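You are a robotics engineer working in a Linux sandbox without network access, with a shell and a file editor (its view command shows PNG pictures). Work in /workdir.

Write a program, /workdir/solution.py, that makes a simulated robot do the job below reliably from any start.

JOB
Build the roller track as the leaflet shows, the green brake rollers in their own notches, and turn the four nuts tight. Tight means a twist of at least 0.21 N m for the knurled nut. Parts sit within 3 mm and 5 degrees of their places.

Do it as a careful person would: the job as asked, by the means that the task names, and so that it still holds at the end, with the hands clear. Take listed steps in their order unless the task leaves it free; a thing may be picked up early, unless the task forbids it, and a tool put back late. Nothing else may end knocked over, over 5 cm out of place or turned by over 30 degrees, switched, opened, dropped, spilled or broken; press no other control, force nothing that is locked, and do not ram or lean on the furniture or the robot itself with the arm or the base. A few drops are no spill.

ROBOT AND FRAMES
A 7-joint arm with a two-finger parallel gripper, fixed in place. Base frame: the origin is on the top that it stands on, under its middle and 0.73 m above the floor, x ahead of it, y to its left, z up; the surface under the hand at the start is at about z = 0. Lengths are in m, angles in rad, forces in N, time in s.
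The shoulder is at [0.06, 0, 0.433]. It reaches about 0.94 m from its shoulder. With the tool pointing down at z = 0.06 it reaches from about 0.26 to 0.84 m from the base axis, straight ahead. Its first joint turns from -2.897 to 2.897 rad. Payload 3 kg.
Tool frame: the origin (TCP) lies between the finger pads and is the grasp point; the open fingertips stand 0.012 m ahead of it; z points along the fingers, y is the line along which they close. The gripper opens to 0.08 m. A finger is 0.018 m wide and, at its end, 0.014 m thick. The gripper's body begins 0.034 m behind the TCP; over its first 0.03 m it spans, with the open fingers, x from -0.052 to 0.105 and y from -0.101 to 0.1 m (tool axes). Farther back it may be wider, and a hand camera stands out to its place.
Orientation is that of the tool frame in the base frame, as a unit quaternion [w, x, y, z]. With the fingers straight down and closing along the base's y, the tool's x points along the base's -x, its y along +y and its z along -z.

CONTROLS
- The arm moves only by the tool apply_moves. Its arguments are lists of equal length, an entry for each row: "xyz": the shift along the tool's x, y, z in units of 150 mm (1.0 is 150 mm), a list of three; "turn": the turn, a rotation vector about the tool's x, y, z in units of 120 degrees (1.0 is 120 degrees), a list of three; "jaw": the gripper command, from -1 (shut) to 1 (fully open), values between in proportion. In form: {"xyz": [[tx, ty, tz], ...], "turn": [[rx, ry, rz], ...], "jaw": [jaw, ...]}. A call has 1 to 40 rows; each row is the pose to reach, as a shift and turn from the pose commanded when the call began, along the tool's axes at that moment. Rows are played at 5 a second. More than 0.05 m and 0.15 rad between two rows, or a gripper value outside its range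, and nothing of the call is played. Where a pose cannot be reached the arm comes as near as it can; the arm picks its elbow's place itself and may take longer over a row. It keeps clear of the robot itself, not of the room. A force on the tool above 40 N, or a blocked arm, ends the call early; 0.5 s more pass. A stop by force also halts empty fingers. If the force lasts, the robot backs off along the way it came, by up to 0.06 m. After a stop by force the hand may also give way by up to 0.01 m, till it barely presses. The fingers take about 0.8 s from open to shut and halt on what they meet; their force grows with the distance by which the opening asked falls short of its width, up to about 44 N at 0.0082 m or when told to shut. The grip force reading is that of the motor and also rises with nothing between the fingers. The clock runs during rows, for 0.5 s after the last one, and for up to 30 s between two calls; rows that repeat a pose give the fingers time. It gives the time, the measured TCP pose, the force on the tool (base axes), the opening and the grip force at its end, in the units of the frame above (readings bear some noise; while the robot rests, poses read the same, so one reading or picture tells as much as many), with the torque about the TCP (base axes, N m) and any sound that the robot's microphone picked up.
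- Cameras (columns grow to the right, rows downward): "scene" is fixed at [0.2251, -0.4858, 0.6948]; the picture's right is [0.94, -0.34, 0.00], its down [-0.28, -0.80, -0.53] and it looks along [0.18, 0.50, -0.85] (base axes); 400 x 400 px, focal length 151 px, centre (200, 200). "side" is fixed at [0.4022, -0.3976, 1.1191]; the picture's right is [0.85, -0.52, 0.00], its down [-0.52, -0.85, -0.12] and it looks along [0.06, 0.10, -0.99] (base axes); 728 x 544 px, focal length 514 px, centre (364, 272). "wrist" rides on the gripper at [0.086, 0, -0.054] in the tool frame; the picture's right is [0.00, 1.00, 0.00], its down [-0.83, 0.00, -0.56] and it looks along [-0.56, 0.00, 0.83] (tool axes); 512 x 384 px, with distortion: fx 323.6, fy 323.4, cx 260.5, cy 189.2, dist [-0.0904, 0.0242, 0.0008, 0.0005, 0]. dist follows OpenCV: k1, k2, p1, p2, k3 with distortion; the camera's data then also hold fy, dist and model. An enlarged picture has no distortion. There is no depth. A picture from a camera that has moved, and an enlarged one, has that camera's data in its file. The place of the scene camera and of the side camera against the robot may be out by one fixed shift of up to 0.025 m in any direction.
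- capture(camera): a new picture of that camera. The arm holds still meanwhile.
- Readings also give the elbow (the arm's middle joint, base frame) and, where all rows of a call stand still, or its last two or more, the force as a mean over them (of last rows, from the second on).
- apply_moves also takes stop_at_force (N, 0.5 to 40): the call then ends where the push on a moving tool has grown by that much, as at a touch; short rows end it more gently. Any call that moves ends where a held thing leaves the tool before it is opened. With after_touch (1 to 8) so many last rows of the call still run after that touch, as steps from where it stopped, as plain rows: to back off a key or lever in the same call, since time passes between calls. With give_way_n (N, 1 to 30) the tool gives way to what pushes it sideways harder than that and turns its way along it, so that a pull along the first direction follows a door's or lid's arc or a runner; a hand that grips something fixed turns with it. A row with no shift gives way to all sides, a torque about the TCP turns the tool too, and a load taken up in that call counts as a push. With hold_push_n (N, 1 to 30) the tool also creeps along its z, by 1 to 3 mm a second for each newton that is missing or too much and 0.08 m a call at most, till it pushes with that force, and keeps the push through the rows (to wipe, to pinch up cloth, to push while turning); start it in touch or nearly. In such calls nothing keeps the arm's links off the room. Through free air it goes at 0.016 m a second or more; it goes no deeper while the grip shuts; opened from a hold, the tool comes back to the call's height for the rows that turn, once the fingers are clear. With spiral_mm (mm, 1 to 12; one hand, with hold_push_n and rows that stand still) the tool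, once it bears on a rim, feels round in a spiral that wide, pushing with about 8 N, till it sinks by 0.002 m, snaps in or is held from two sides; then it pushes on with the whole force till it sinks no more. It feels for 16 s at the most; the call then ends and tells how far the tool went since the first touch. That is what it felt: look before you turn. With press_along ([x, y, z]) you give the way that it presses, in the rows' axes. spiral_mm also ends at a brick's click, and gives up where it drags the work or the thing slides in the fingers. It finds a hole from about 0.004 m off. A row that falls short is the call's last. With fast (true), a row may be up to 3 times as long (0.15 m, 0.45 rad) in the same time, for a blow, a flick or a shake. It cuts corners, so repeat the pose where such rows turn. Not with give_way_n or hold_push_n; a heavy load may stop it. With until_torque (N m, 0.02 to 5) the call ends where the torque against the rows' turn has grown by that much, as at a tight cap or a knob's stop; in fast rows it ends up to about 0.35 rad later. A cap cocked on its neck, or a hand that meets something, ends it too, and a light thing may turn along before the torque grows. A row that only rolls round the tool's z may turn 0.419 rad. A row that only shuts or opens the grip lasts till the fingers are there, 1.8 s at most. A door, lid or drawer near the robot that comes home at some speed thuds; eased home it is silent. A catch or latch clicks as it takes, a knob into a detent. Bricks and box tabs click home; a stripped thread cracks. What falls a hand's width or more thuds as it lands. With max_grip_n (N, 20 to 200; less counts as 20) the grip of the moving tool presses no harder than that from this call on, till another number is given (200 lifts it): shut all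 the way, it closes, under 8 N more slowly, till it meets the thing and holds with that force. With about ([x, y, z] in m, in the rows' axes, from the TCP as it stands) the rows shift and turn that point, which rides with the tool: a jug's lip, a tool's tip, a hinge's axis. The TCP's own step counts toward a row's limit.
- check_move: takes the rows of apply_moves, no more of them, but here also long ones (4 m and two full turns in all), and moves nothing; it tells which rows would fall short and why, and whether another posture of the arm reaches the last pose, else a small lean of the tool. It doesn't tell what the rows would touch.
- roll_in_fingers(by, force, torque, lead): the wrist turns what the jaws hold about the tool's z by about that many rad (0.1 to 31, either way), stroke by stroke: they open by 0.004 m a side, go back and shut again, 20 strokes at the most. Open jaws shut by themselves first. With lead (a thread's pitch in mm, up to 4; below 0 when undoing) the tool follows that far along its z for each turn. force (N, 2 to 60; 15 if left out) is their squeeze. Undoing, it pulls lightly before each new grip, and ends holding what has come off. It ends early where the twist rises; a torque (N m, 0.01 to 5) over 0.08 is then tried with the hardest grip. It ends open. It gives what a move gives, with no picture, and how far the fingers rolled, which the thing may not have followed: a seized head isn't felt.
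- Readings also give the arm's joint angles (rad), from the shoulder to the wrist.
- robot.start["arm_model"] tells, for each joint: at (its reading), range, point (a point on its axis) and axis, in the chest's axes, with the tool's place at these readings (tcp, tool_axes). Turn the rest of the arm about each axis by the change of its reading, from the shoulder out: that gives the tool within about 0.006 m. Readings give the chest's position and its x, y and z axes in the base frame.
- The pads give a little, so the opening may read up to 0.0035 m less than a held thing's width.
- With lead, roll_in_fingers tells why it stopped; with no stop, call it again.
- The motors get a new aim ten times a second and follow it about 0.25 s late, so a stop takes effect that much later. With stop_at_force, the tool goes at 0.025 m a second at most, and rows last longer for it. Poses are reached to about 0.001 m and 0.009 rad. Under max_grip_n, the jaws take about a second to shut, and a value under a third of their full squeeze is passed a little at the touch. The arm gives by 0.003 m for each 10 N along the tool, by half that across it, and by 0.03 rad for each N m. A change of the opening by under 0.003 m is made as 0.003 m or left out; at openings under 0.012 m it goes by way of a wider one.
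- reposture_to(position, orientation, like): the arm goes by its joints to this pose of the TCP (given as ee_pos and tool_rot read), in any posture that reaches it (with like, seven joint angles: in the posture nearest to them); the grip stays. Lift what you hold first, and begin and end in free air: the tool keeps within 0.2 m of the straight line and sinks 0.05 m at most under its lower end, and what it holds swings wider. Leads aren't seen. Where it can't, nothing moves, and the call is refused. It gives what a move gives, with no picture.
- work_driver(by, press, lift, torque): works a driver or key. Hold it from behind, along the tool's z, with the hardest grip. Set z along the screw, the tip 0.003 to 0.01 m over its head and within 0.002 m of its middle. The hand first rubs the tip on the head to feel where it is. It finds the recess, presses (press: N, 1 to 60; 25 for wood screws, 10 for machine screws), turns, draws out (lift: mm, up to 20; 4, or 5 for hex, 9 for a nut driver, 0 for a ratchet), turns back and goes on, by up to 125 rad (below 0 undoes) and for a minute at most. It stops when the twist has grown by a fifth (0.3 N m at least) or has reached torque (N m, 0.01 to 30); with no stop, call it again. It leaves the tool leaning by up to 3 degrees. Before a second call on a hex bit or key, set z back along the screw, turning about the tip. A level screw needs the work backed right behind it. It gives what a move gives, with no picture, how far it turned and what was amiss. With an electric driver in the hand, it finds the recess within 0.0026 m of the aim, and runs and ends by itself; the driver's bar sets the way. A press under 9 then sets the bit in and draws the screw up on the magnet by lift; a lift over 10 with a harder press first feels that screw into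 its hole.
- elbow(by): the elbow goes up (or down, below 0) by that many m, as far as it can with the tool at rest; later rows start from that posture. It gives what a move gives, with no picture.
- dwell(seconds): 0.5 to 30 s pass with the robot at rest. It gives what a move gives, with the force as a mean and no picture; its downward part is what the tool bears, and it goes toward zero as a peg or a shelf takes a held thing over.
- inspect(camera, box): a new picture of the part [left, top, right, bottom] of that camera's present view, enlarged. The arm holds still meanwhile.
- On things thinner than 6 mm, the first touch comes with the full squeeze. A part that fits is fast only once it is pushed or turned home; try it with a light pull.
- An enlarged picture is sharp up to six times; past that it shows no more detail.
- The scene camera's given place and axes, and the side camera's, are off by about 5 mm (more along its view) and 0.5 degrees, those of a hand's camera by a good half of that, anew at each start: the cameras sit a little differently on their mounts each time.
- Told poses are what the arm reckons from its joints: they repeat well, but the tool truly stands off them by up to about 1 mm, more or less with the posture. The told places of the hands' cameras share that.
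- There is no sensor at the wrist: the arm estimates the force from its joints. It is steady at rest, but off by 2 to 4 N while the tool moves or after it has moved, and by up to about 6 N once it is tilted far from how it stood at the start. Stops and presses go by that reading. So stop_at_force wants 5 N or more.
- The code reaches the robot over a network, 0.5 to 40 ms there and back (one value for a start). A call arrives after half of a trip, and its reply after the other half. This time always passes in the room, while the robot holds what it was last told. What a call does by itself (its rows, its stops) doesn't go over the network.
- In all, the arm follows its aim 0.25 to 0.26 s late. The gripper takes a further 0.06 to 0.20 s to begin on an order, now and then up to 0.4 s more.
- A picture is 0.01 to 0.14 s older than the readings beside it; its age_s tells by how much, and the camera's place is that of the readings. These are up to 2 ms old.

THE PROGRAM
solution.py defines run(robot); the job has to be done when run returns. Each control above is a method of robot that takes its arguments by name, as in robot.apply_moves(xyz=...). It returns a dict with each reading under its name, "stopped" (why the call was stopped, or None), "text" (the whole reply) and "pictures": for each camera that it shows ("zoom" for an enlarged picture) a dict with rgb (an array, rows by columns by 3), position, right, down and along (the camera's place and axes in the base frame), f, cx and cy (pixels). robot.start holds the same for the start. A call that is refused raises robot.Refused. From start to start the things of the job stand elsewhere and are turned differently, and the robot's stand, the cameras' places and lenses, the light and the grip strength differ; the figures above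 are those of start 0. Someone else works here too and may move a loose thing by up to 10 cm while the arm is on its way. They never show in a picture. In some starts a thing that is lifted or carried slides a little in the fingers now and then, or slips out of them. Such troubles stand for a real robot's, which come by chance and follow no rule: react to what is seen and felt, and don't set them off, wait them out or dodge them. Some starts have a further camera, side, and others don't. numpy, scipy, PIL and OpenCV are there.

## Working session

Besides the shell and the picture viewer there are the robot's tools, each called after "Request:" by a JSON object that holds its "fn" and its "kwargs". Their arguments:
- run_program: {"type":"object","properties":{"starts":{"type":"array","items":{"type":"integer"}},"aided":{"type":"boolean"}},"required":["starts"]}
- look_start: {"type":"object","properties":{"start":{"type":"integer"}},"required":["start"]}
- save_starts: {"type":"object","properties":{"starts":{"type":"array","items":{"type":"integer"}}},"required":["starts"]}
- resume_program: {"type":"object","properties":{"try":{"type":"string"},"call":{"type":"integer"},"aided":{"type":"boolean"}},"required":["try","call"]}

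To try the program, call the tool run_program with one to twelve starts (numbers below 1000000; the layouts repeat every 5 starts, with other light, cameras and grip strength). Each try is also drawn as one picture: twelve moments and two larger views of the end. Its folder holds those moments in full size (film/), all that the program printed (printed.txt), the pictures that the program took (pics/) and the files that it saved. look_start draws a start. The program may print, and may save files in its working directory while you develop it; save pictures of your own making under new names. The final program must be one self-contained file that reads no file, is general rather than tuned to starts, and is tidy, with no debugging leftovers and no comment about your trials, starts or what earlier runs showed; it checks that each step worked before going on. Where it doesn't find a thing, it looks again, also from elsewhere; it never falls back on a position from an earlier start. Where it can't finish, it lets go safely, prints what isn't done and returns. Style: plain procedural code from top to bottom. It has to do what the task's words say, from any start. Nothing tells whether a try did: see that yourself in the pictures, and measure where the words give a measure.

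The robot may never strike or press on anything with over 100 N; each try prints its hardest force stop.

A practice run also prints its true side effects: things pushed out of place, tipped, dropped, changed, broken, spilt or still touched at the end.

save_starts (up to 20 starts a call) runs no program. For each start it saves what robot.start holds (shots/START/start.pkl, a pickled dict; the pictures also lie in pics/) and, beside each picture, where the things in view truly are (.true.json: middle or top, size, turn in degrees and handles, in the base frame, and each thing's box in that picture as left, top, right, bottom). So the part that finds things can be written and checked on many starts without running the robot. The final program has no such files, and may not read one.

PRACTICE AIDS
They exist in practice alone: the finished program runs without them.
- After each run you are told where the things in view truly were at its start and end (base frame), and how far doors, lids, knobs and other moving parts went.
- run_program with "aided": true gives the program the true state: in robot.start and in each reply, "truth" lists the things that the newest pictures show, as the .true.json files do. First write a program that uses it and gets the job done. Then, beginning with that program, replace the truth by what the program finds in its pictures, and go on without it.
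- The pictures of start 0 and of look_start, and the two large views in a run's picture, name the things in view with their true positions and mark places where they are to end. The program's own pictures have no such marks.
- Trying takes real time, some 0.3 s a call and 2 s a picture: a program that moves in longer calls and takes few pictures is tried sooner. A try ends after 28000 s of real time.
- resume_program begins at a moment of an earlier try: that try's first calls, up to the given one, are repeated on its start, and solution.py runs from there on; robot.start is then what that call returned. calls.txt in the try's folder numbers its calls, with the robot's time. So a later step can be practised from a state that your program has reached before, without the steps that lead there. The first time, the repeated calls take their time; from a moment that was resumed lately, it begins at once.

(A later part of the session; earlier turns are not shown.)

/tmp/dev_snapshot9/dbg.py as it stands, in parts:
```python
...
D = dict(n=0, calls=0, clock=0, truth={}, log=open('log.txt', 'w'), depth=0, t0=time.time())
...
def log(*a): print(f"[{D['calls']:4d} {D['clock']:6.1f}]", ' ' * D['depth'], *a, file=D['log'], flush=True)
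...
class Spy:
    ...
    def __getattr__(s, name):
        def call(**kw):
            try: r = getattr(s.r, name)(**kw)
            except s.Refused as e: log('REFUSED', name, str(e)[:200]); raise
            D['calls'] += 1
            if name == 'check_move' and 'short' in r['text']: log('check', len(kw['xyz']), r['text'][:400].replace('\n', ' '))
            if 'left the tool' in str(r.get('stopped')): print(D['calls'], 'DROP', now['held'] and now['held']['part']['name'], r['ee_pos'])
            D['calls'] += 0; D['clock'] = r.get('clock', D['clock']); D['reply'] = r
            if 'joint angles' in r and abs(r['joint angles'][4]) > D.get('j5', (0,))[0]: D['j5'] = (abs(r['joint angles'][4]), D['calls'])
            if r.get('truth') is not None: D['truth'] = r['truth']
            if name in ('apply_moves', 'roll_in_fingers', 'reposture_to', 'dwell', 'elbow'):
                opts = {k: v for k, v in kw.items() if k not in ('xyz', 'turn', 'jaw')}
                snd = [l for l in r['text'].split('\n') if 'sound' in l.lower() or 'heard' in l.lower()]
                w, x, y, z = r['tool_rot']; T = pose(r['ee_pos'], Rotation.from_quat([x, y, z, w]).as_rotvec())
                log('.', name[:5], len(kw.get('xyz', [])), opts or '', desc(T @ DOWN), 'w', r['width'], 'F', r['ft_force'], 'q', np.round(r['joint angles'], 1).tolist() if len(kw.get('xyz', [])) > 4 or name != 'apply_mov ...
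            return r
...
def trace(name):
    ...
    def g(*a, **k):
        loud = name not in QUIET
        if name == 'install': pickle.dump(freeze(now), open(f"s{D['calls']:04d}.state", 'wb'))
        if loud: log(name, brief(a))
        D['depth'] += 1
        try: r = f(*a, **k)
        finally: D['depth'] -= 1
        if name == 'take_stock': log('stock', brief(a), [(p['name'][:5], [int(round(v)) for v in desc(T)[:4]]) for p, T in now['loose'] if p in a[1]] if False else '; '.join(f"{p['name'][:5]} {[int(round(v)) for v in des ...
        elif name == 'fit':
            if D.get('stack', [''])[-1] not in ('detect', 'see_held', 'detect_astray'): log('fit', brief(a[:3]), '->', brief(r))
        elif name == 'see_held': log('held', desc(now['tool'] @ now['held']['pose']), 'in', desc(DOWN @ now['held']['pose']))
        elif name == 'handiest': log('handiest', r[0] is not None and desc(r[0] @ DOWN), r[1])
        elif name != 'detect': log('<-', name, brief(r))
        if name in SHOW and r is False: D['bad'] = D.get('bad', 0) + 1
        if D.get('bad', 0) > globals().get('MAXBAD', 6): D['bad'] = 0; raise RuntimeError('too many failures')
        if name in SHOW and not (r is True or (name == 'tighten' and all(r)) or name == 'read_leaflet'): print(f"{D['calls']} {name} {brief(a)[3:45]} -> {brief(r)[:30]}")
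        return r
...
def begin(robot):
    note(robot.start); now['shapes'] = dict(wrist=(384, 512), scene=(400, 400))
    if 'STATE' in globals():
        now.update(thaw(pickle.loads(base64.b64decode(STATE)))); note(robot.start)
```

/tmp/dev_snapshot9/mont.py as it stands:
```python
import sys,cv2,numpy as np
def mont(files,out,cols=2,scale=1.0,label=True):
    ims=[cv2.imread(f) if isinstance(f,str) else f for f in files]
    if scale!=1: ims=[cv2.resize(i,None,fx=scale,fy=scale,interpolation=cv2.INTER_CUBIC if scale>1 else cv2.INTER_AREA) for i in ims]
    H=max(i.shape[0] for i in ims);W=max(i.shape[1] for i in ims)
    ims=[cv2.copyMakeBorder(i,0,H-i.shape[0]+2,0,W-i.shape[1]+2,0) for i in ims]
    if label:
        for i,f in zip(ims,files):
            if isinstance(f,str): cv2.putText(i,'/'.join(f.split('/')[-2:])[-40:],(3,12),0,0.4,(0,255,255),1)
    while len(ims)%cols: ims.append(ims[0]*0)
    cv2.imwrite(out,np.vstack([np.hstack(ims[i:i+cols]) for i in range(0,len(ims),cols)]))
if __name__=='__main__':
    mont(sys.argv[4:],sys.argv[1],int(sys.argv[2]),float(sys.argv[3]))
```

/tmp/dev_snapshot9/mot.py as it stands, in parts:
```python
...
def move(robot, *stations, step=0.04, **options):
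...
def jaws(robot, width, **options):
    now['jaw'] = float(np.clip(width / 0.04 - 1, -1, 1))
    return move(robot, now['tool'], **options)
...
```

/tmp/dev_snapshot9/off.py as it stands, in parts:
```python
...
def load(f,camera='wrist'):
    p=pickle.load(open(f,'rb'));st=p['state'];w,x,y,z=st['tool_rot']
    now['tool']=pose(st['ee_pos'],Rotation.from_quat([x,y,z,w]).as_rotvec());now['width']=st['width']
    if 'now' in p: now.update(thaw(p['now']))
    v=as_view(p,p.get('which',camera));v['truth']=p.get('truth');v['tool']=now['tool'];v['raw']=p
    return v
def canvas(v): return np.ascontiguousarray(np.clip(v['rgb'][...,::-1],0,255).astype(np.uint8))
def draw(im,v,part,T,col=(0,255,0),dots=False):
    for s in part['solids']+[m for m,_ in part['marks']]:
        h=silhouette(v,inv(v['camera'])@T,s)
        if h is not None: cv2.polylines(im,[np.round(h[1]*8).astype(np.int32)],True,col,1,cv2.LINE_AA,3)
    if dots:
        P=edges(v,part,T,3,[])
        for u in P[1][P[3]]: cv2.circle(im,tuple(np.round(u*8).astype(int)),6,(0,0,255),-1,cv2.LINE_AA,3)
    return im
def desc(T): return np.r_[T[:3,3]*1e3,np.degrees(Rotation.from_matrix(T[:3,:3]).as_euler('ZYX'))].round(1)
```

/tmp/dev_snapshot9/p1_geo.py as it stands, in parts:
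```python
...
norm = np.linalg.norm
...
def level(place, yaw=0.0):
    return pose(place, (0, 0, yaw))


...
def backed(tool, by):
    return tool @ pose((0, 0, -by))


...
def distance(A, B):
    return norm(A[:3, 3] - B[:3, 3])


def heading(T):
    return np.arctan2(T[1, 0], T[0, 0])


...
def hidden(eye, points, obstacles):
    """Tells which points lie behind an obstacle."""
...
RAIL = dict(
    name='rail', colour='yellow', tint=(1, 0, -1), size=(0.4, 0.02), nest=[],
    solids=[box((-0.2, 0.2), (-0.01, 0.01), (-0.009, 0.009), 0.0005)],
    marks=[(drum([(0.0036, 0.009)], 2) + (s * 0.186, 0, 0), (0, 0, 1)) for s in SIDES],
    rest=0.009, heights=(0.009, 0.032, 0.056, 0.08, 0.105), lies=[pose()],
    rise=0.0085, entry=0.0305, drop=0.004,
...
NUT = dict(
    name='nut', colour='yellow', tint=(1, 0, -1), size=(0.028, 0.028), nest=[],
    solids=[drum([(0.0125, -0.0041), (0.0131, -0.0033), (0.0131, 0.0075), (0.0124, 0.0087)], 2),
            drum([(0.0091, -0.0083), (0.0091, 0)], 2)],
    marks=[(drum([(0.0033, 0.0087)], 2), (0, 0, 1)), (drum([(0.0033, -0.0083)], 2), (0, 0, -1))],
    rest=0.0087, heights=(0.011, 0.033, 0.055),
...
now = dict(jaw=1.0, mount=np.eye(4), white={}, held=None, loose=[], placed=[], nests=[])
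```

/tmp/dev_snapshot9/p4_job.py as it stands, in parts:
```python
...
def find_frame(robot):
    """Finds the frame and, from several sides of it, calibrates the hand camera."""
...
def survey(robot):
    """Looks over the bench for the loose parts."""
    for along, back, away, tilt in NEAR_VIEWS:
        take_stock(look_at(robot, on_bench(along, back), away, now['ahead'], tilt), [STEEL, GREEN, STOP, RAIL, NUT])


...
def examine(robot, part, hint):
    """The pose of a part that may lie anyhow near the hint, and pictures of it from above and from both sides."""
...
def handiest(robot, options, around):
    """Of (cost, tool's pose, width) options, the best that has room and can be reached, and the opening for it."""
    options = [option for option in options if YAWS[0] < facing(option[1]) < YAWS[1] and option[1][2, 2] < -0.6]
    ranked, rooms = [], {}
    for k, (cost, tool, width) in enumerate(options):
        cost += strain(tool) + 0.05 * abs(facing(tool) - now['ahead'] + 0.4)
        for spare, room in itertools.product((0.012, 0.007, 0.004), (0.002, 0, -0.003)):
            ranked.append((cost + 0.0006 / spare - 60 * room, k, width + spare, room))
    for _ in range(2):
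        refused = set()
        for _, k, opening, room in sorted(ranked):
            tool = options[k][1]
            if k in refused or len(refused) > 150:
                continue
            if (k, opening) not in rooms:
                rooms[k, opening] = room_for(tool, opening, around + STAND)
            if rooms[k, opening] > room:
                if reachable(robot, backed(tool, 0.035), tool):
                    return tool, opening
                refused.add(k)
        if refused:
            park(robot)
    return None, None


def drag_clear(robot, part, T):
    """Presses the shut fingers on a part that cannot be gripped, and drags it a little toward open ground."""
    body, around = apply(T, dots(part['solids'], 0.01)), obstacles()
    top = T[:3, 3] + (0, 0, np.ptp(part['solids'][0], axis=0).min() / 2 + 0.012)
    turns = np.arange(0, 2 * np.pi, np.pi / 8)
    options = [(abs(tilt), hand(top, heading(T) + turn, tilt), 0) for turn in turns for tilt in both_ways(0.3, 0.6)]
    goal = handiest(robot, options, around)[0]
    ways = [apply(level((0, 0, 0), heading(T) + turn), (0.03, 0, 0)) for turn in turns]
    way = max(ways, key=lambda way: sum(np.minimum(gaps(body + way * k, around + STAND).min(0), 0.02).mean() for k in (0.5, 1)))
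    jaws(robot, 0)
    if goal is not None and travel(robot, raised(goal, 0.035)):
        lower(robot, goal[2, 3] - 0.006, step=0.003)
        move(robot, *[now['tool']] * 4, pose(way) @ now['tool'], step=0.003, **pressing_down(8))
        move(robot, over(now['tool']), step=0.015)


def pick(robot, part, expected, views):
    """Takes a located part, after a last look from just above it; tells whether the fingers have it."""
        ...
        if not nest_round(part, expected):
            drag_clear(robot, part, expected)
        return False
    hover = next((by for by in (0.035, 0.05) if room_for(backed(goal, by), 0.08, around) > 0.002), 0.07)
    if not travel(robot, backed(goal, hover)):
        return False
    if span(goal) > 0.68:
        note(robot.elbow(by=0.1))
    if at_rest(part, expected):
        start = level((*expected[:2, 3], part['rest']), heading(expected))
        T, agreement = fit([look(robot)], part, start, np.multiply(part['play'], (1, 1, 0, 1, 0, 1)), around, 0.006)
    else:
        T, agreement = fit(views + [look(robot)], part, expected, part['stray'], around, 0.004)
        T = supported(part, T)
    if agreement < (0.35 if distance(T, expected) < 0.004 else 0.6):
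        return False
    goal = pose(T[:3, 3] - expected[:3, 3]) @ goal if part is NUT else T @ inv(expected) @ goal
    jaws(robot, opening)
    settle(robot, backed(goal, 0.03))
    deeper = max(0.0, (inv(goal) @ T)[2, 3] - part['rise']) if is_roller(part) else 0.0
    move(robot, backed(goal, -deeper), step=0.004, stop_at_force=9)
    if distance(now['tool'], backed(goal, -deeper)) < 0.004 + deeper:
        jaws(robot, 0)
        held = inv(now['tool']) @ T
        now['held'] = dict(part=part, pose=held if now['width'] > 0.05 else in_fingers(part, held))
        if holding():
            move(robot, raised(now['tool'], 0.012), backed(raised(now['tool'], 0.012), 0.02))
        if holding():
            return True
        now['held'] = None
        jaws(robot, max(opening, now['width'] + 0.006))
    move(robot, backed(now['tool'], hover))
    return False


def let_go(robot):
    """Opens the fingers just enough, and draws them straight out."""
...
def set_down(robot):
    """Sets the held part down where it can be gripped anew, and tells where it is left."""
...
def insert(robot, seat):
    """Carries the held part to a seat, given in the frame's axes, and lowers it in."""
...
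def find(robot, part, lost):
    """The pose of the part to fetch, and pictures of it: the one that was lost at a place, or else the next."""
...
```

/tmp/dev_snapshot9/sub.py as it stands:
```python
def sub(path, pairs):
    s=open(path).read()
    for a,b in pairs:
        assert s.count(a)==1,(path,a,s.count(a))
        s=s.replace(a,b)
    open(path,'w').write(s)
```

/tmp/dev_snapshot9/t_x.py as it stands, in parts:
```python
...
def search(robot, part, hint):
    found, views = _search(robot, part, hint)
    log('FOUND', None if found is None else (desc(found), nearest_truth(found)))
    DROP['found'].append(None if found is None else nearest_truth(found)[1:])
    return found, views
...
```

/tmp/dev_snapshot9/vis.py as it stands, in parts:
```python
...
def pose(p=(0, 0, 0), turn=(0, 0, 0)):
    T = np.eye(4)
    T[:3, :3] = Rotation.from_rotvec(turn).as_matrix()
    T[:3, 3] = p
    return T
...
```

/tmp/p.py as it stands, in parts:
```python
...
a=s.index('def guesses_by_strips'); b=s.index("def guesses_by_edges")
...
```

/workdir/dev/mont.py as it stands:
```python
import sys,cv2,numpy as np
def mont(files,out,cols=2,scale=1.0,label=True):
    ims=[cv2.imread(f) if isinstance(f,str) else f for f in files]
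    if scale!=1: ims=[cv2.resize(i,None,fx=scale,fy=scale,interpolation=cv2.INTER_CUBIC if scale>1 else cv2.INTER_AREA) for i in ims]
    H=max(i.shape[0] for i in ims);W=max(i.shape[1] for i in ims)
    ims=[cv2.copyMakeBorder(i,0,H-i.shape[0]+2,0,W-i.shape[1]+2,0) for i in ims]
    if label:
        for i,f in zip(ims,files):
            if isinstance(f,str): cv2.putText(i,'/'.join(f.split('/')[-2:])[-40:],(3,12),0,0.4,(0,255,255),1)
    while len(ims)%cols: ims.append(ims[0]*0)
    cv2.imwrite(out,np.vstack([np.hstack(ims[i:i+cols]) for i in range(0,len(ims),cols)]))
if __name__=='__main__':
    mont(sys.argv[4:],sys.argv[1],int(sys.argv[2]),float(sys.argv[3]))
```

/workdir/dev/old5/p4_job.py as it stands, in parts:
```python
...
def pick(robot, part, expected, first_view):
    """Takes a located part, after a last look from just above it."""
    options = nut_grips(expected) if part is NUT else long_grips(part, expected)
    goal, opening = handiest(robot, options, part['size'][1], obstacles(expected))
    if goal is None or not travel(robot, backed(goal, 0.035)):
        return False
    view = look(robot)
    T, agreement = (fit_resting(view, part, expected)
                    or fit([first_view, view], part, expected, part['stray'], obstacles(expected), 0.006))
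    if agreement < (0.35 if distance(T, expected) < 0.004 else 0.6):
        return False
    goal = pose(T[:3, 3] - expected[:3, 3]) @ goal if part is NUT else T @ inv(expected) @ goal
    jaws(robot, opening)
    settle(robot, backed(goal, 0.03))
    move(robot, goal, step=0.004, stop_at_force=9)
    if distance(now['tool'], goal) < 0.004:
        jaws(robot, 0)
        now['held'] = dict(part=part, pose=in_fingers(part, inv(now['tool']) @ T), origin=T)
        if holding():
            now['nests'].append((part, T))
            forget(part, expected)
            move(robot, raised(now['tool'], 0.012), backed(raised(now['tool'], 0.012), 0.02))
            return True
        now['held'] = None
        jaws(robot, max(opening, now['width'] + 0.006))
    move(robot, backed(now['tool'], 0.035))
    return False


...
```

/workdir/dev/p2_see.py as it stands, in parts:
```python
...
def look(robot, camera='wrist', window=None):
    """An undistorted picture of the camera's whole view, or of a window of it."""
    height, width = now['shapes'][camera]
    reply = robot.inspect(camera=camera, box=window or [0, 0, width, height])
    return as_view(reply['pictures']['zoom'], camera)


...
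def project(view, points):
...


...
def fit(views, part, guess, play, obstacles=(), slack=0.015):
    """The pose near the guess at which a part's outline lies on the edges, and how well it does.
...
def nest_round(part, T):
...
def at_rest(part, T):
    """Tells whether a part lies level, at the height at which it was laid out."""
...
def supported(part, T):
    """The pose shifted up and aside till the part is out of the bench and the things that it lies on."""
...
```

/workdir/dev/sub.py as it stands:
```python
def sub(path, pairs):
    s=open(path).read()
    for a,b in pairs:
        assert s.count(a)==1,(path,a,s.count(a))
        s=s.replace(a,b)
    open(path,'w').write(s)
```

View /workdir/v/a.png

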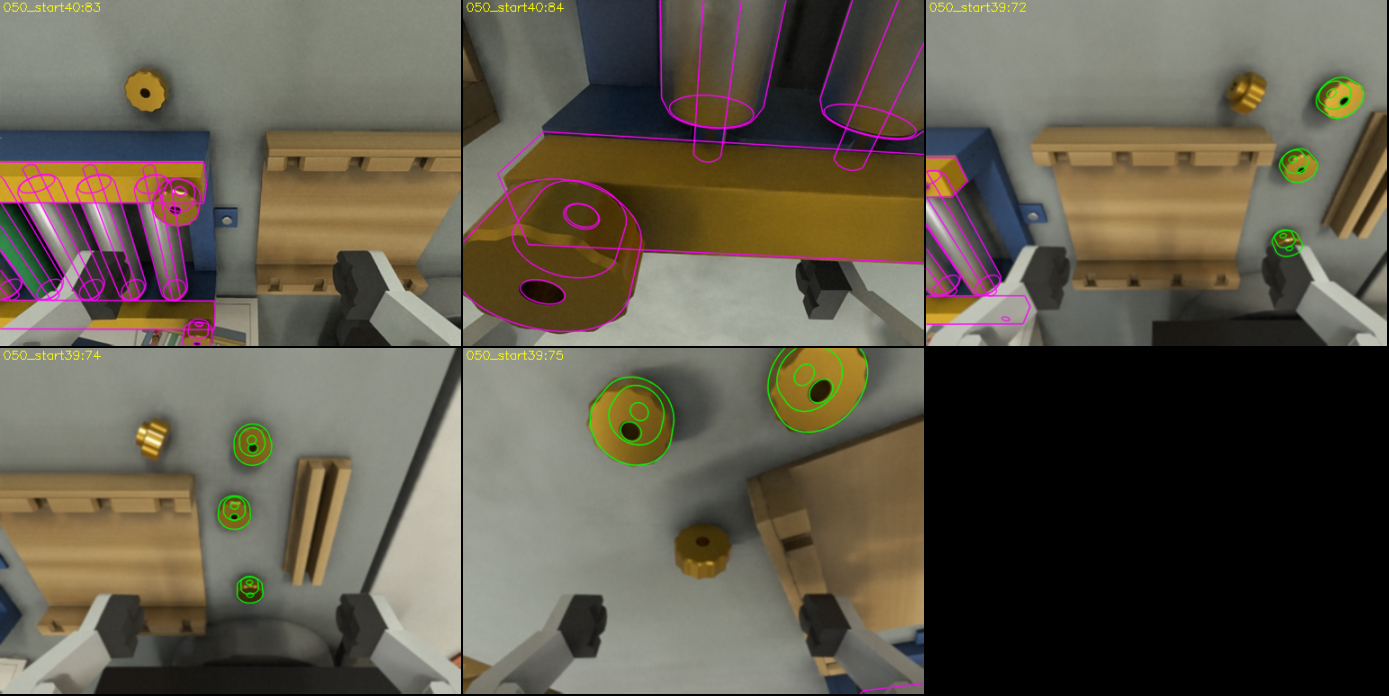

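```bash
cd /workdir; grep -n -i "40 N\|above\|force on the tool [^c]" runs/050_start43/log.txt runs/050_start43/calls.txt | cut -c1-300 | head; ./lg 050_start43 520 535 200; cd dev; cat > t_n.py <<'EOF'
from off import *
out=[]
for n in (72,74,75):
    v=load(f'/workdir/runs/050_start39/v{n:03d}.pkl');im=canvas(v)
    for k,T in now['nests']:
        U=level((*T[:2,3],k['rest']),heading(T))
        if k['nest']: draw(im,v,dict(solids=k['nest'][:2],marks=[]),U)
        if n==72: print(k['name'],desc(T))
    out.append(im)
mont(out,'/workdir/v/a.png',2,1.5)
EOF
python3 t_n.py
```

```text
runs/050_start43/log.txt:742:[ 503  904.8]    . roll_ 0 {'by': np.float64(1.7999999999999998), 'force': 20, 'torque': 0.231, 'lead': 1.0} [288.7, -124.6, 80.7, 63.8, -0.3, -0.2] w 0.0258 F [-2.3, -1.8, -1.2] q [-0.2, 0.5, -0.4, 3.0, -0.6, -0.4, -1.1] the force on the tool passed its limit at 40 N (t
[ 520 941.0] . apply 1 [23.6,-210.1,45.8,89.8,-8.5,-0.1] w 0.0325 F [-0.9,-1.5,0.7]
[ 521 943.1] . apply 8 s9 [23.4,-205.8,17.0,90.0,-8.5,-0.1] w 0.0325 F [0.2,-2.6,0.6] q [-1.3,0.9,-0.5,2.8,-0.9,-0.5,-2.4] 
[ 522 944.0] . apply 1 [23.2,-205.8,16.9,89.8,-8.5,-0.1] w 0.0256 F [0.2,-3.1,0.5]
[ 523 945.1] . apply 2 [23.0,-208.4,48.2,90.0,-8.6,-0.2] w 0.0256 F [-1.0,-1.6,-1.9]
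[ 523 945.1] <- pick True
[ 523 945.1] insert (,[186.0,-81.0,78.0,0.0,0.0,0.0])
[ 524 950.5] . apply 23 [661.2,-285.3,104.0,90.2,-8.6,-0.0] w 0.0256 F [-1.4,-1.9,-1.0] q [-0.9,1.0,0.5,1.6,-0.4,0.8,-1.8] 
[ 525 950.5] view 74 wrist
[ 525 950.5] held [661.2,-285.4,95.8,90.2,-0.1,-0.0] in [-1.4,0.0,-8.1,0.0,8.5,0.0]
[ 525 950.5] fit ((view74),frame,[474.9,-205.1,0.0,-0.0,0.0,0.0]) -> ([474.9,-205.1,0.0,-0.0,0.0,0.0],0.9762)
[ 525 950.5] <- aim [660.9,-286.1,86.2,-89.8,8.5,180.0]
[ 526 951.7] . apply 2 s15 [660.9,-286.3,96.7,90.2,-8.6,-0.0] w 0.0256 F [-0.8,-0.6,-1.0]
[ 527 954.3] . apply 16 s9 [661.3,-286.1,90.3,90.2,-8.6,-0.0] w 0.0256 F [-1.7,-1.3,-1.1] q [-0.9,1.0,0.5,1.6,-0.4,0.8,-1.8] stopped in row 10: TOUCH
[ 527 954.3] feel_in (,nut,0.0862)
[ 528 971.6] . apply 2 {'spiral_mm': 6,'hold_push_n': 12,'press_along': [0.14950933808156713,0.00021206998309457326,0.9887602908959956]} [660.8,-285.5,84.2,89.7,-8.1,0.3] w 0.0258 F [-0.5,-9.1,5.6]
[ 528 971.6] <- feel_in None
[ 528 971.6] <- insert True
[ 528 971.6] tighten (,[186.0,-81.0,71.0,0.0,0.0,0.0])
[ 529 973.0] . apply 1 [660.8,-285.6,84.1,89.7,-8.1,0.3] w 0.0357 F [-1.6,-3.6,-0.3]
[ 530 975.1] . apply 8 [659.4,-281.5,75.1,144.7,-0.4,-0.2] w 0.0356 F [-1.6,-1.3,0.7] q [-0.9,1.0,0.5,1.6,-0.7,0.7,-2.5] 
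[ 531 975.8] . apply 1 [660.3,-286.1,78.4,144.9,0.1,-0.1] w 0.0357 F [-1.4,-1.5,-1.3]
[ 532 976.5] . apply 1 [661.8,-286.1,79.7,144.4,0.2,-0.2] w 0.0357 F [-3.2,-1.7,-0.5]
[ 533 977.3] . apply 1 [660.4,-286.5,78.2,144.8,0.1,-0.1] w 0.0357 F [-2.1,-1.4,0.9]
[ 534 980.0] . apply 10 [660.6,-286.7,78.4,144.8,-0.1,-0.4] w 0.0361 F [-2.7,-1.6,-1.8] q [-0.9,1.0,0.6,1.6,-0.7,0.7,-2.6] 
[ 535 980.7] . apply 1 [660.8,-286.3,79.7,144.7,-0.0,0.3] w 0.0361 F [-1.8,-0.8,0.0]
steel roller [ 737.1 -208.2   24.7   89.9   -0.5    0. ]
green roller [ 829.1 -209.2   25.2   89.8    0.4   -0. ]
steel roller [ 782.9 -208.7   26.3   89.9   -0.6    0. ]
steel roller [ 213.4 -209.    26.3   90.    -0.3    0. ]
green roller [ 875.2 -206.6   25.3   89.9    0.    -0. ]
steel roller [ 166.9 -208.6   26.    90.1   -0.5   -0. ]
steel roller [ 120.8 -208.9   25.9   90.2   -0.4   -0. ]
steel roller [  75.  -208.7   26.3   90.    -0.4   -0. ]
end stop [ -45.2 -249.8   37.6   90.    -0.     0.4]
rail [ 726.3 -334.9    9.     4.2   -0.    -0. ]
rail [ 320.9 -403.1    9.     2.4   -0.     0. ]
nut [ 100.5 -340.5    8.7   94.8    0.     0. ]
```

View /workdir/v/a.png

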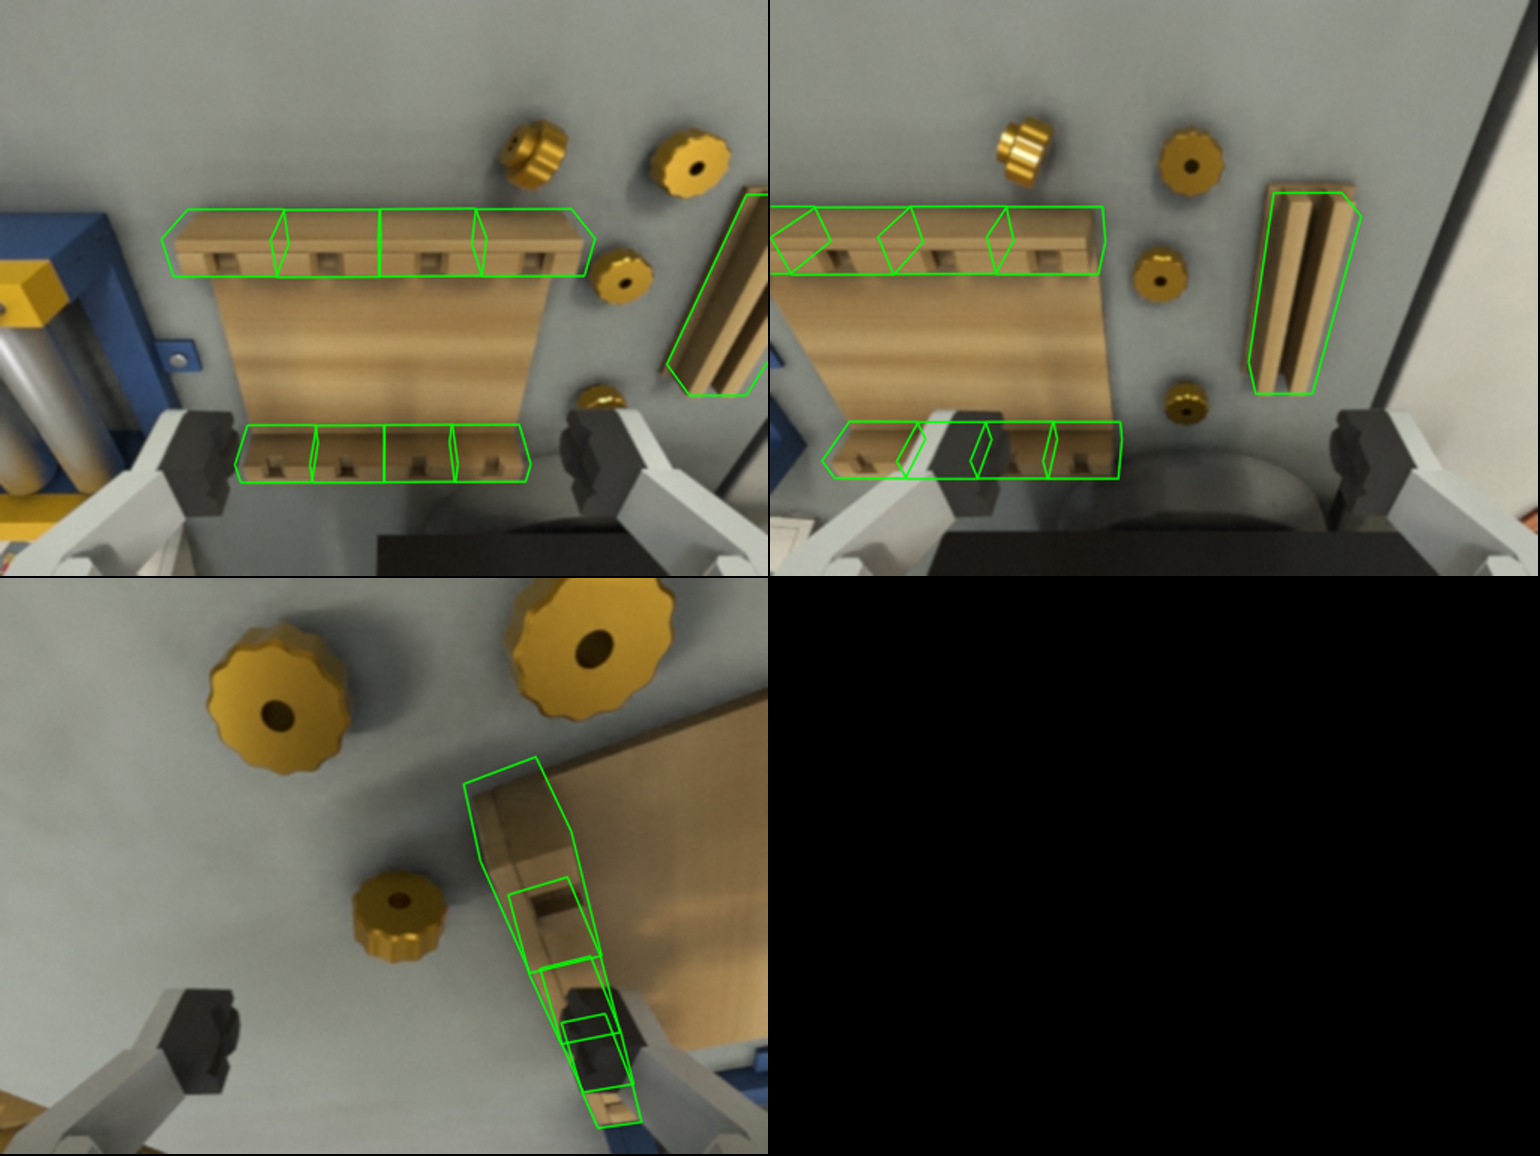

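```bash
cd /workdir; ./lg 050_start43 494 510 420 | sed -e "s/{'by.*'lead': 1.0}//"; grep -h "handiest" runs/050_start3[789]/log.txt runs/050_start4[16]/log.txt | awk '$0 !~ /, 30\.[0-9], |, 2[89]\.[0-9], /' | sed -e 's/  */ /g' | cut -c1-90 | column -c 200 | head -40
```

```text
[ 494 837.5] . apply 10 [289.1,-124.3,79.2,142.2,0.1,-0.3] w 0.0357 F [-1.3,-2.0,0.4] q [0.1,0.7,-0.7,2.9,-1.1,-0.5,-2.0] 
[ 495 853.7] . roll_ 0  [288.9,-124.0,79.3,105.4,-0.2,-0.0] w 0.0421 F [-1.0,-1.2,-1.5] q [-0.1,0.6,-0.6,2.9,-0.9,-0.4,-1.6] the twist at the wrist rose to the torque asked for 1.326
[ 496 855.2] . apply 5 [289.0,-124.4,79.1,142.1,-0.0,-0.1] w 0.0363 F [-2.0,-1.9,-1.0] q [0.1,0.7,-0.7,2.9,-1.1,-0.5,-2.0] 
[ 497 872.7] . roll_ 0  [288.8,-124.5,79.7,63.4,-0.3,0.1] w 0.0428 F [-2.3,-2.4,-1.0] q [-0.2,0.5,-0.4,3.0,-0.6,-0.4,-1.1] 1.798
[ 498 875.4] . apply 11 [289.3,-124.4,79.5,141.7,0.3,0.1] w 0.0358 F [-1.8,-2.3,-1.0] q [0.1,0.7,-0.7,2.9,-1.1,-0.5,-2.0] 
[ 499 883.1] . roll_ 0  [288.7,-124.3,80.0,38.8,0.3,-0.0] w 0.0427 F [-2.4,-1.1,-0.2] q [-0.3,0.5,-0.3,3.0,-0.5,-0.3,-0.8] 1.798
[ 500 886.5] . apply 14 [288.2,-124.0,78.9,141.6,0.2,-0.1] w 0.0357 F [-2.6,-2.0,0.8] q [0.1,0.7,-0.7,2.9,-1.0,-0.5,-2.0] 
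[ 501 895.2] . roll_ 0  [289.0,-123.9,81.0,38.4,-0.1,-0.0] w 0.0426 F [-3.3,0.1,1.1] q [-0.3,0.5,-0.3,3.0,-0.5,-0.3,-0.8] 1.798
[ 502 898.5] . apply 14 [288.9,-124.4,79.4,142.1,0.3,0.0] w 0.0356 F [-2.5,-0.7,-0.4] q [0.1,0.7,-0.7,2.9,-1.1,-0.5,-2.0] 
[ 503 904.8] . roll_ 0  [288.7,-124.6,80.7,63.8,-0.3,-0.2] w 0.0258 F [-2.3,-1.8,-1.2] q [-0.2,0.5,-0.4,3.0,-0.6,-0.4,-1.1] the force on the tool passed its limit at 40 N (the readings are from after the stop); the commanded pose is now the measured one 1.1
[ 504 907.5] . apply 11 [288.6,-124.4,79.2,142.1,0.2,-0.1] w 0.0357 F [-1.4,-1.6,-0.6] q [0.1,0.7,-0.7,2.9,-1.1,-0.5,-2.0] 
[ 505 923.0] . roll_ 0  [288.9,-124.3,79.5,107.6,0.0,-0.0] w 0.0431 F [-2.0,-2.4,-0.8] q [-0.0,0.6,-0.6,2.9,-0.9,-0.4,-1.6] the twist at the wrist rose to the torque asked for 1.047
[ 506 924.5] . apply 5 [289.1,-124.0,79.3,141.8,0.1,-0.1] w 0.0361 F [-1.3,-2.3,0.8] q [0.1,0.7,-0.7,2.9,-1.1,-0.5,-2.0] 
[ 507 925.6] . apply 1 [288.9,-124.3,79.2,141.8,0.0,0.0] w 0.0272 F [-3.3,-3.9,3.7]
[ 508 928.2] . apply 10 [289.1,-124.7,79.0,118.5,0.0,-0.0] w 0.0267 F [-3.0,-1.7,2.0] q [-0.0,0.6,-0.6,2.9,-1.0,-0.4,-1.7] 
[ 509 929.1] . apply 1 [288.8,-124.4,78.9,118.7,0.0,-0.0] w 0.0358 F [-1.1,-1.5,-0.4]
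[ 510 930.0] . apply 2 [288.7,-123.9,108.7,118.7,0.1,-0.1] w 0.0358 F [-1.2,-2.3,-0.5]bash: column: command not found
```

```bash
cd /workdir; ./lg 050_start46 568 596 170 | grep -v "view\|detect_astray (("
```

```text
[ 568 1012.4] <- sits_right True
[ 568 1012.4] <- install True
[ 568 1012.4] install (,nut,[186.0,81.0,71.0,0.0,0.0,0.0])
[ 568 1012.4] locate (,nut,[-2.6,-150.8,8.7,88.5,0.0,0.0])
[ 569 1018.8] . apply 29 [-130.4,-231.3,134.0,90.2,0.3,-0.2] w 0.0796 F [0.0,-0.6,0.0] q [-2.5,0.2,0.0,2.9,-0.8,0.0,-3.3] 
[ 571 1018.8] handiest [-2.6,-154.7,17.7,90.0,-28.6,0.0] 0.04
[ 572 1021.9] . apply 8 [-2.3,-171.8,48.8,89.3,-29.0,0.3] w 0.0796 F [-1.5,-0.9,0.5] q [-2.1,0.5,0.0,2.8,-0.8,0.3,-2.7] 
[ 574 1023.0] . apply 1 [-2.2,-171.9,48.9,89.3,-28.9,0.3] w 0.0397 F [-1.1,-1.0,0.4]
[ 575 1023.8] . apply 1 [-3.7,-168.6,44.1,90.1,-28.9,-0.3] w 0.0397 F [-0.5,-3.0,0.6]
[ 576 1024.5] . apply 1 [-2.1,-169.3,43.8,90.6,-28.4,-0.2] w 0.0397 F [-0.7,-1.9,0.4]
[ 577 1025.2] . apply 1 [-2.0,-169.3,43.8,89.8,-28.4,0.3] w 0.0397 F [-0.7,-2.1,0.5]
[ 578 1027.3] . apply 8 s9 [-2.6,-155.2,19.1,89.8,-28.9,0.3] w 0.0397 F [0.1,-1.8,1.4] q [-1.9,0.7,-0.1,2.8,-0.9,0.2,-2.6] 
[ 579 1028.4] . apply 1 [-2.7,-155.2,19.1,89.8,-28.9,0.3] w 0.0254 F [-0.1,-1.9,1.7]
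[ 580 1029.3] . apply 2 [-3.0,-164.5,49.3,89.9,-28.9,0.3] w 0.0254 F [0.2,-2.5,-1.2]
[ 580 1029.3] <- pick True
[ 580 1029.3] set_down ()
[ 581 1029.3] handiest [377.6,-414.1,18.8,1.5,-28.6,0.0] 0.0374
[ 582 1034.0] . apply 19 [376.5,-415.5,35.5,1.2,-28.6,-0.1] w 0.0254 F [-0.5,-1.2,-0.4] q [-1.7,1.0,0.7,2.2,0.5,-0.1,-1.8] 
[ 583 1034.7] . apply 1 [378.1,-414.2,34.7,1.8,-28.6,-0.1] w 0.0254 F [-0.7,-2.4,-0.4]
[ 584 1037.5] . apply 10 s9 [378.0,-414.0,19.3,1.8,-28.6,-0.1] w 0.0254 F [-2.0,-1.2,0.5] q [-1.7,1.0,0.7,2.2,0.5,-0.1,-1.8] stopped in row 10: TOUCH
[ 585 1038.4] . apply 1 [378.0,-414.0,19.3,1.8,-28.6,-0.1] w 0.0365 F [-1.5,-1.6,-0.5]
[ 586 1039.3] . apply 2 [363.6,-414.7,45.0,1.7,-28.6,-0.1] w 0.0365 F [-0.6,-2.1,0.5]
[ 587 1040.4] . apply 1 [363.7,-414.6,45.0,1.7,-28.6,-0.1] w 0.08 F [-0.8,-1.8,0.7]
[ 587 1040.4] <- set_down [382.5,-413.9,8.9,1.7,0.3,-0.1]
[ 587 1040.4] search (,nut,[382.5,-413.9,8.9,1.7,0.3,-0.1])
[ 588 1043.9] . apply 15 [381.6,-493.1,223.0,89.7,0.1,-0.2] w 0.08 F [0.1,-0.4,0.1] q [-1.4,0.5,0.4,2.1,-0.3,0.7,-2.3] 
[ 589 1043.9] <- detect_astray ([382.5,-422.7,26.4,-89.8,13.3,179.9])
[ 589 1043.9] examine (,nut,[382.5,-422.7,26.4,-89.8,13.3,179.9])
[ 590 1047.2] . apply 6 [439.6,-395.8,151.9,89.6,0.1,-0.2] w 0.08 F [-0.6,-1.0,1.0] q [-1.2,0.5,0.4,2.2,-0.4,0.5,-2.1] 
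[ 592 1048.6] . apply 4 [383.1,-395.9,152.7,89.6,0.1,0.2] w 0.08 F [0.0,-0.4,0.0]
[ 594 1050.0] . apply 4 [324.7,-395.5,152.6,90.2,0.1,0.2] w 0.08 F [0.1,-2.0,-0.4]
[ 595 1050.0] <- detect_astray ([382.1,-412.9,10.9,-52.9,7.6,-174.6])
[ 596 1050.0] handiest [378.1,-412.7,20.3,-3.6,-34.4,-0.0] 0.04
```

```bash
cd /workdir; head -c 600 runs/050_start43/calls.txt; echo; ./lg 050_start46 588 600 120 | grep "view [0-9]"; cd dev; python3 - <<'EOF'
from off import *
out=[]
for n in range(74,80):
    v=load(f'/workdir/runs/050_start46/v{n:03d}.pkl');im=canvas(v)
    u=project(v,np.array([[.382,-.413,.009]]))[0].astype(int)
    c=cv2.getRectSubPix(im,(100,100),tuple(map(float,u)));out.append(cv2.resize(c,None,fx=3,fy=3,interpolation=cv2.INTER_CUBIC))
mont(out,'/workdir/v/a.png',6,0.8)
EOF
```

```text
1 0.1 s inspect
2 3.6 s apply_moves
3 3.6 s inspect
4 8.2 s apply_moves
5 9.6 s reposture_to
6 9.6 s inspect
7 11.7 s apply_moves
8 11.8 s inspect
9 15.1 s apply_moves
10 15.2 s inspect
11 17.5 s apply_moves
12 17.6 s inspect
13 21.4 s apply_moves
14 21.5 s inspect
15 21.6 s inspect
16 21.6 s inspect
17 24.9 s apply_moves
18 24.9 s inspect
19 30.6 s apply_moves
20 32.2 s reposture_to
21 32.3 s inspect
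22 36.9 s apply_moves
23 38.7 s reposture_to
24 38.7 s inspect
25 43.8 s apply_moves
26 45.1 s reposture_to
27 45.1 s inspect
28 53.8 s apply_moves
29 53.8 s inspect
30 55.1 s check_move
31 56.7 
[ 589 1043.9] view 73 wrist
[ 591 1047.2] view 74 wrist
[ 593 1048.6] view 75 wrist
[ 595 1050.0] view 76 wrist
[ 598 1062.4] view 77 wrist
```

View /workdir/v/a.png

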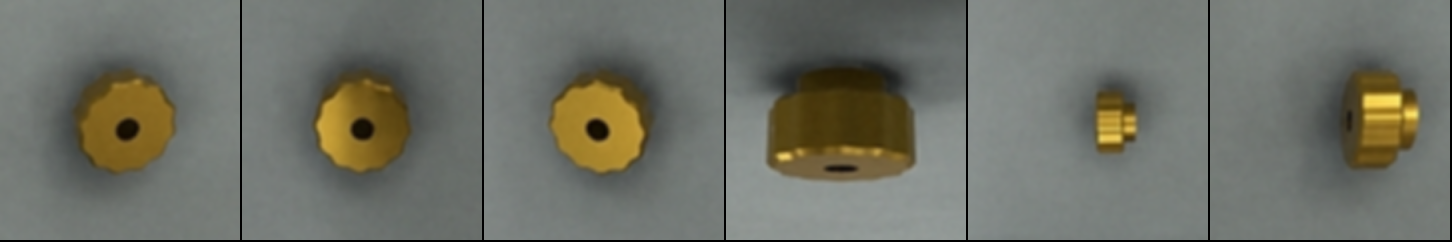

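```bash
cd /workdir/dev; cat > t_flip.py <<'EOF'
from off import *
import re
cases=[];ims=[]
for d in sorted(glob.glob('/workdir/runs/0[345]*')):
    try: L=open(d+'/log.txt').read().split('\n')
    except FileNotFoundError: continue
    for i,l in enumerate(L):
        m=re.search(r'detect_astray \(\(view(\d+), view(\d+), view(\d+)\), nut',l)
        if not m: continue
        r=re.search(r'detect_astray \(\[([^\]]*)\]',L[i+1])
        if not r: continue
        p=np.array(eval(r.group(1)));T=np.eye(4);T[:3,3]=p[:3]/1e3;T[:3,:3]=Rotation.from_euler('ZYX',p[3:],degrees=True).as_matrix()
        if abs(T[2,2])>.85: cases.append((d,[int(g) for g in m.groups()],T))
print(len(cases))
pickle.dump(cases,open('/tmp/flip.pkl','wb'))
for k,(d,ns,T) in enumerate(cases):
    v=load(f'{d}/v{ns[1]:03d}.pkl');u=project(v,T[None,:3,3])[0]
    c=cv2.resize(cv2.getRectSubPix(canvas(v),(70,70),tuple(map(float,u))),None,fx=2,fy=2,interpolation=cv2.INTER_CUBIC)
    cv2.putText(c,f"{k} {'up' if T[2,2]>0 else 'DOWN'} {T[2,3]*1e3:.0f}",(2,12),0,.45,(0,0,255),1);ims.append(c)
mont(ims,'/workdir/v/a.png',10,1)
EOF
python3 t_flip.py
```

```text
28
```

View /workdir/v/a.png

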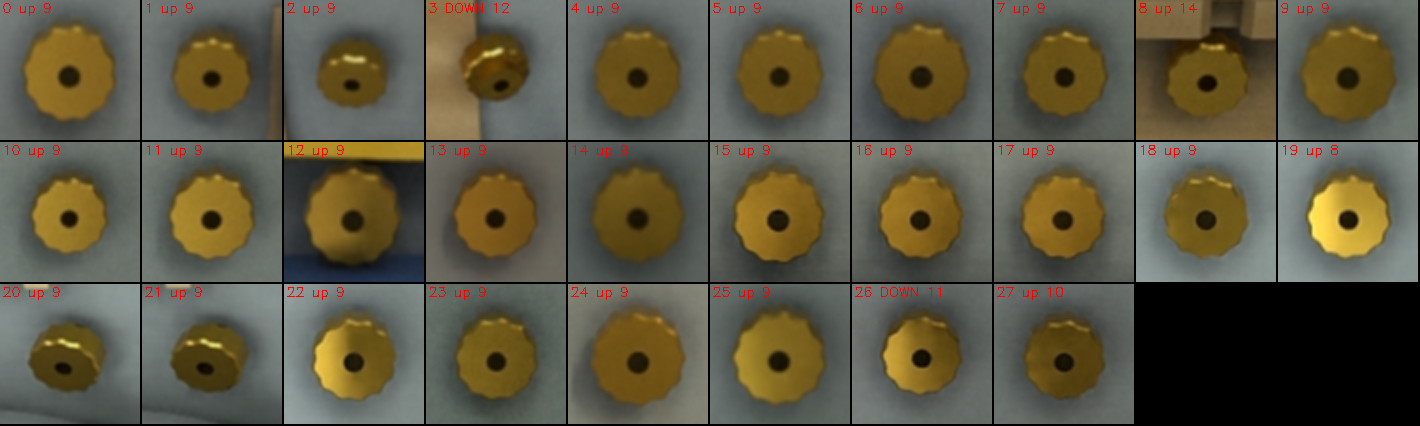

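```bash
cd /workdir/dev; cat > /tmp/p.py <<'EOF'
import sys; sys.path.insert(0,'/workdir/dev')
from sub import sub
sub('/workdir/dev/p4_job.py',[
("""        for spare, room in itertools.product((0.012, 0.007, 0.004), (0.002, 0, -0.003)):
""","""        for spare, room in [*itertools.product((0.012, 0.007, 0.004), (0.002, 0)), (0.004, -0.003)]:
"""),
("""    if at_rest(part, expected):
        start = level((*expected[:2, 3], part['rest']), heading(expected))
        T, agreement = fit([look(robot)], part, start, np.multiply(part['play'], (1, 1, 0, 1, 0, 1)), around, 0.006)
    else:
        T, agreement = fit(views + [look(robot)], part, expected, part['stray'], around, 0.004)
        T = supported(part, T)
""","""    view = look(robot)
    if at_rest(part, expected) and not hidden(view['camera'][:3, 3], expected[None, :3, 3], around).any():
        start = level((*expected[:2, 3], part['rest']), heading(expected))
        T, agreement = fit([view], part, start, np.multiply(part['play'], (1, 1, 0, 1, 0, 1)), around, 0.006)
    else:
        T, agreement = fit(views + [view], part, expected, part['stray'], around, 0.004)
        T = supported(part, T)
"""),
("""    if distance(now['tool'], backed(goal, -deeper)) < 0.004 + deeper:
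        jaws(robot, 0)
""","""    blocked = distance(now['tool'], backed(goal, -deeper)) > 0.004 + deeper
    if not blocked:
        jaws(robot, 0)
"""),
("""    move(robot, backed(now['tool'], hover))
    return False
""","""    move(robot, backed(now['tool'], hover))
    if blocked and not nest_round(part, T):
        drag_clear(robot, part, T)
    return False
"""),
("(0.03, 0, 0)) for turn in turns]","(0.016 if part is NUT else 0.03, 0, 0)) for turn in turns]"),
])
sub('/workdir/dev/dbg.py',[("'F', r['ft_force'],","'F', r['ft_force'], 'M', r['torque'][2],"),("globals().get('MAXBAD', 6)","globals().get('MAXBAD', 16)")])
EOF
python3 /tmp/p.py
cat > t_u.py <<'EOF'
# turns nuts upside down, looks at them, then rights them
MAXBAD = 20
def trial(robot):
    begin(robot)
    find_frame(robot); survey(robot)
    _tilt = upright_tilt
    now['nests'] += [(k, T) for k, T in now['loose'] if k is RAIL]
    for n in range(2):
        T, views = find(robot, NUT, None)
        globals()['upright_tilt'] = lambda held: _tilt(held @ pose(turn=(0, np.pi, 0)))
        for _ in range(5):
            jaws(robot, .08)
            ok = pick(robot, NUT, T, views)
            if ok: T = set_down(robot)
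            jaws(robot, .08)
            T, views = search(robot, NUT, T)
            t = min(D['truth'], key=lambda t: norm(np.array(t['centre']) - T[:3, 3]))
            print('found', desc(T), t['centre'], t.get('tilt'))
            if (t.get('tilt') or 0) > 150: break
        globals()['upright_tilt'] = _tilt
        for d in ((.02, 0), (-.02, .02), (0, -.025)):
            U, views = examine(robot, NUT, pose((*d, 0)) @ T); print('again', desc(U))
        now['loose'].append((NUT, T)); now['placed'].append(now['loose'].pop())
SHOW = ('drag_clear',)
EOF
cd ..; ./build.sh dbg dev/t_u.py; python3 - <<'EOF'
import pickle
print(pickle.load(open('/workdir/runs/042_start1/v020.pkl','rb'))['truth'][-1])
EOF
```

```text
{'name': 'red lead', 'centre': [1.016, -0.223, 0.003], 'corners': [[1.089, -0.247, 0.007], [1.089, -0.199, 0.007], [0.96, -0.21, 0.002], [0.96, -0.242, 0.002]], 'top_z': 0.007}
```

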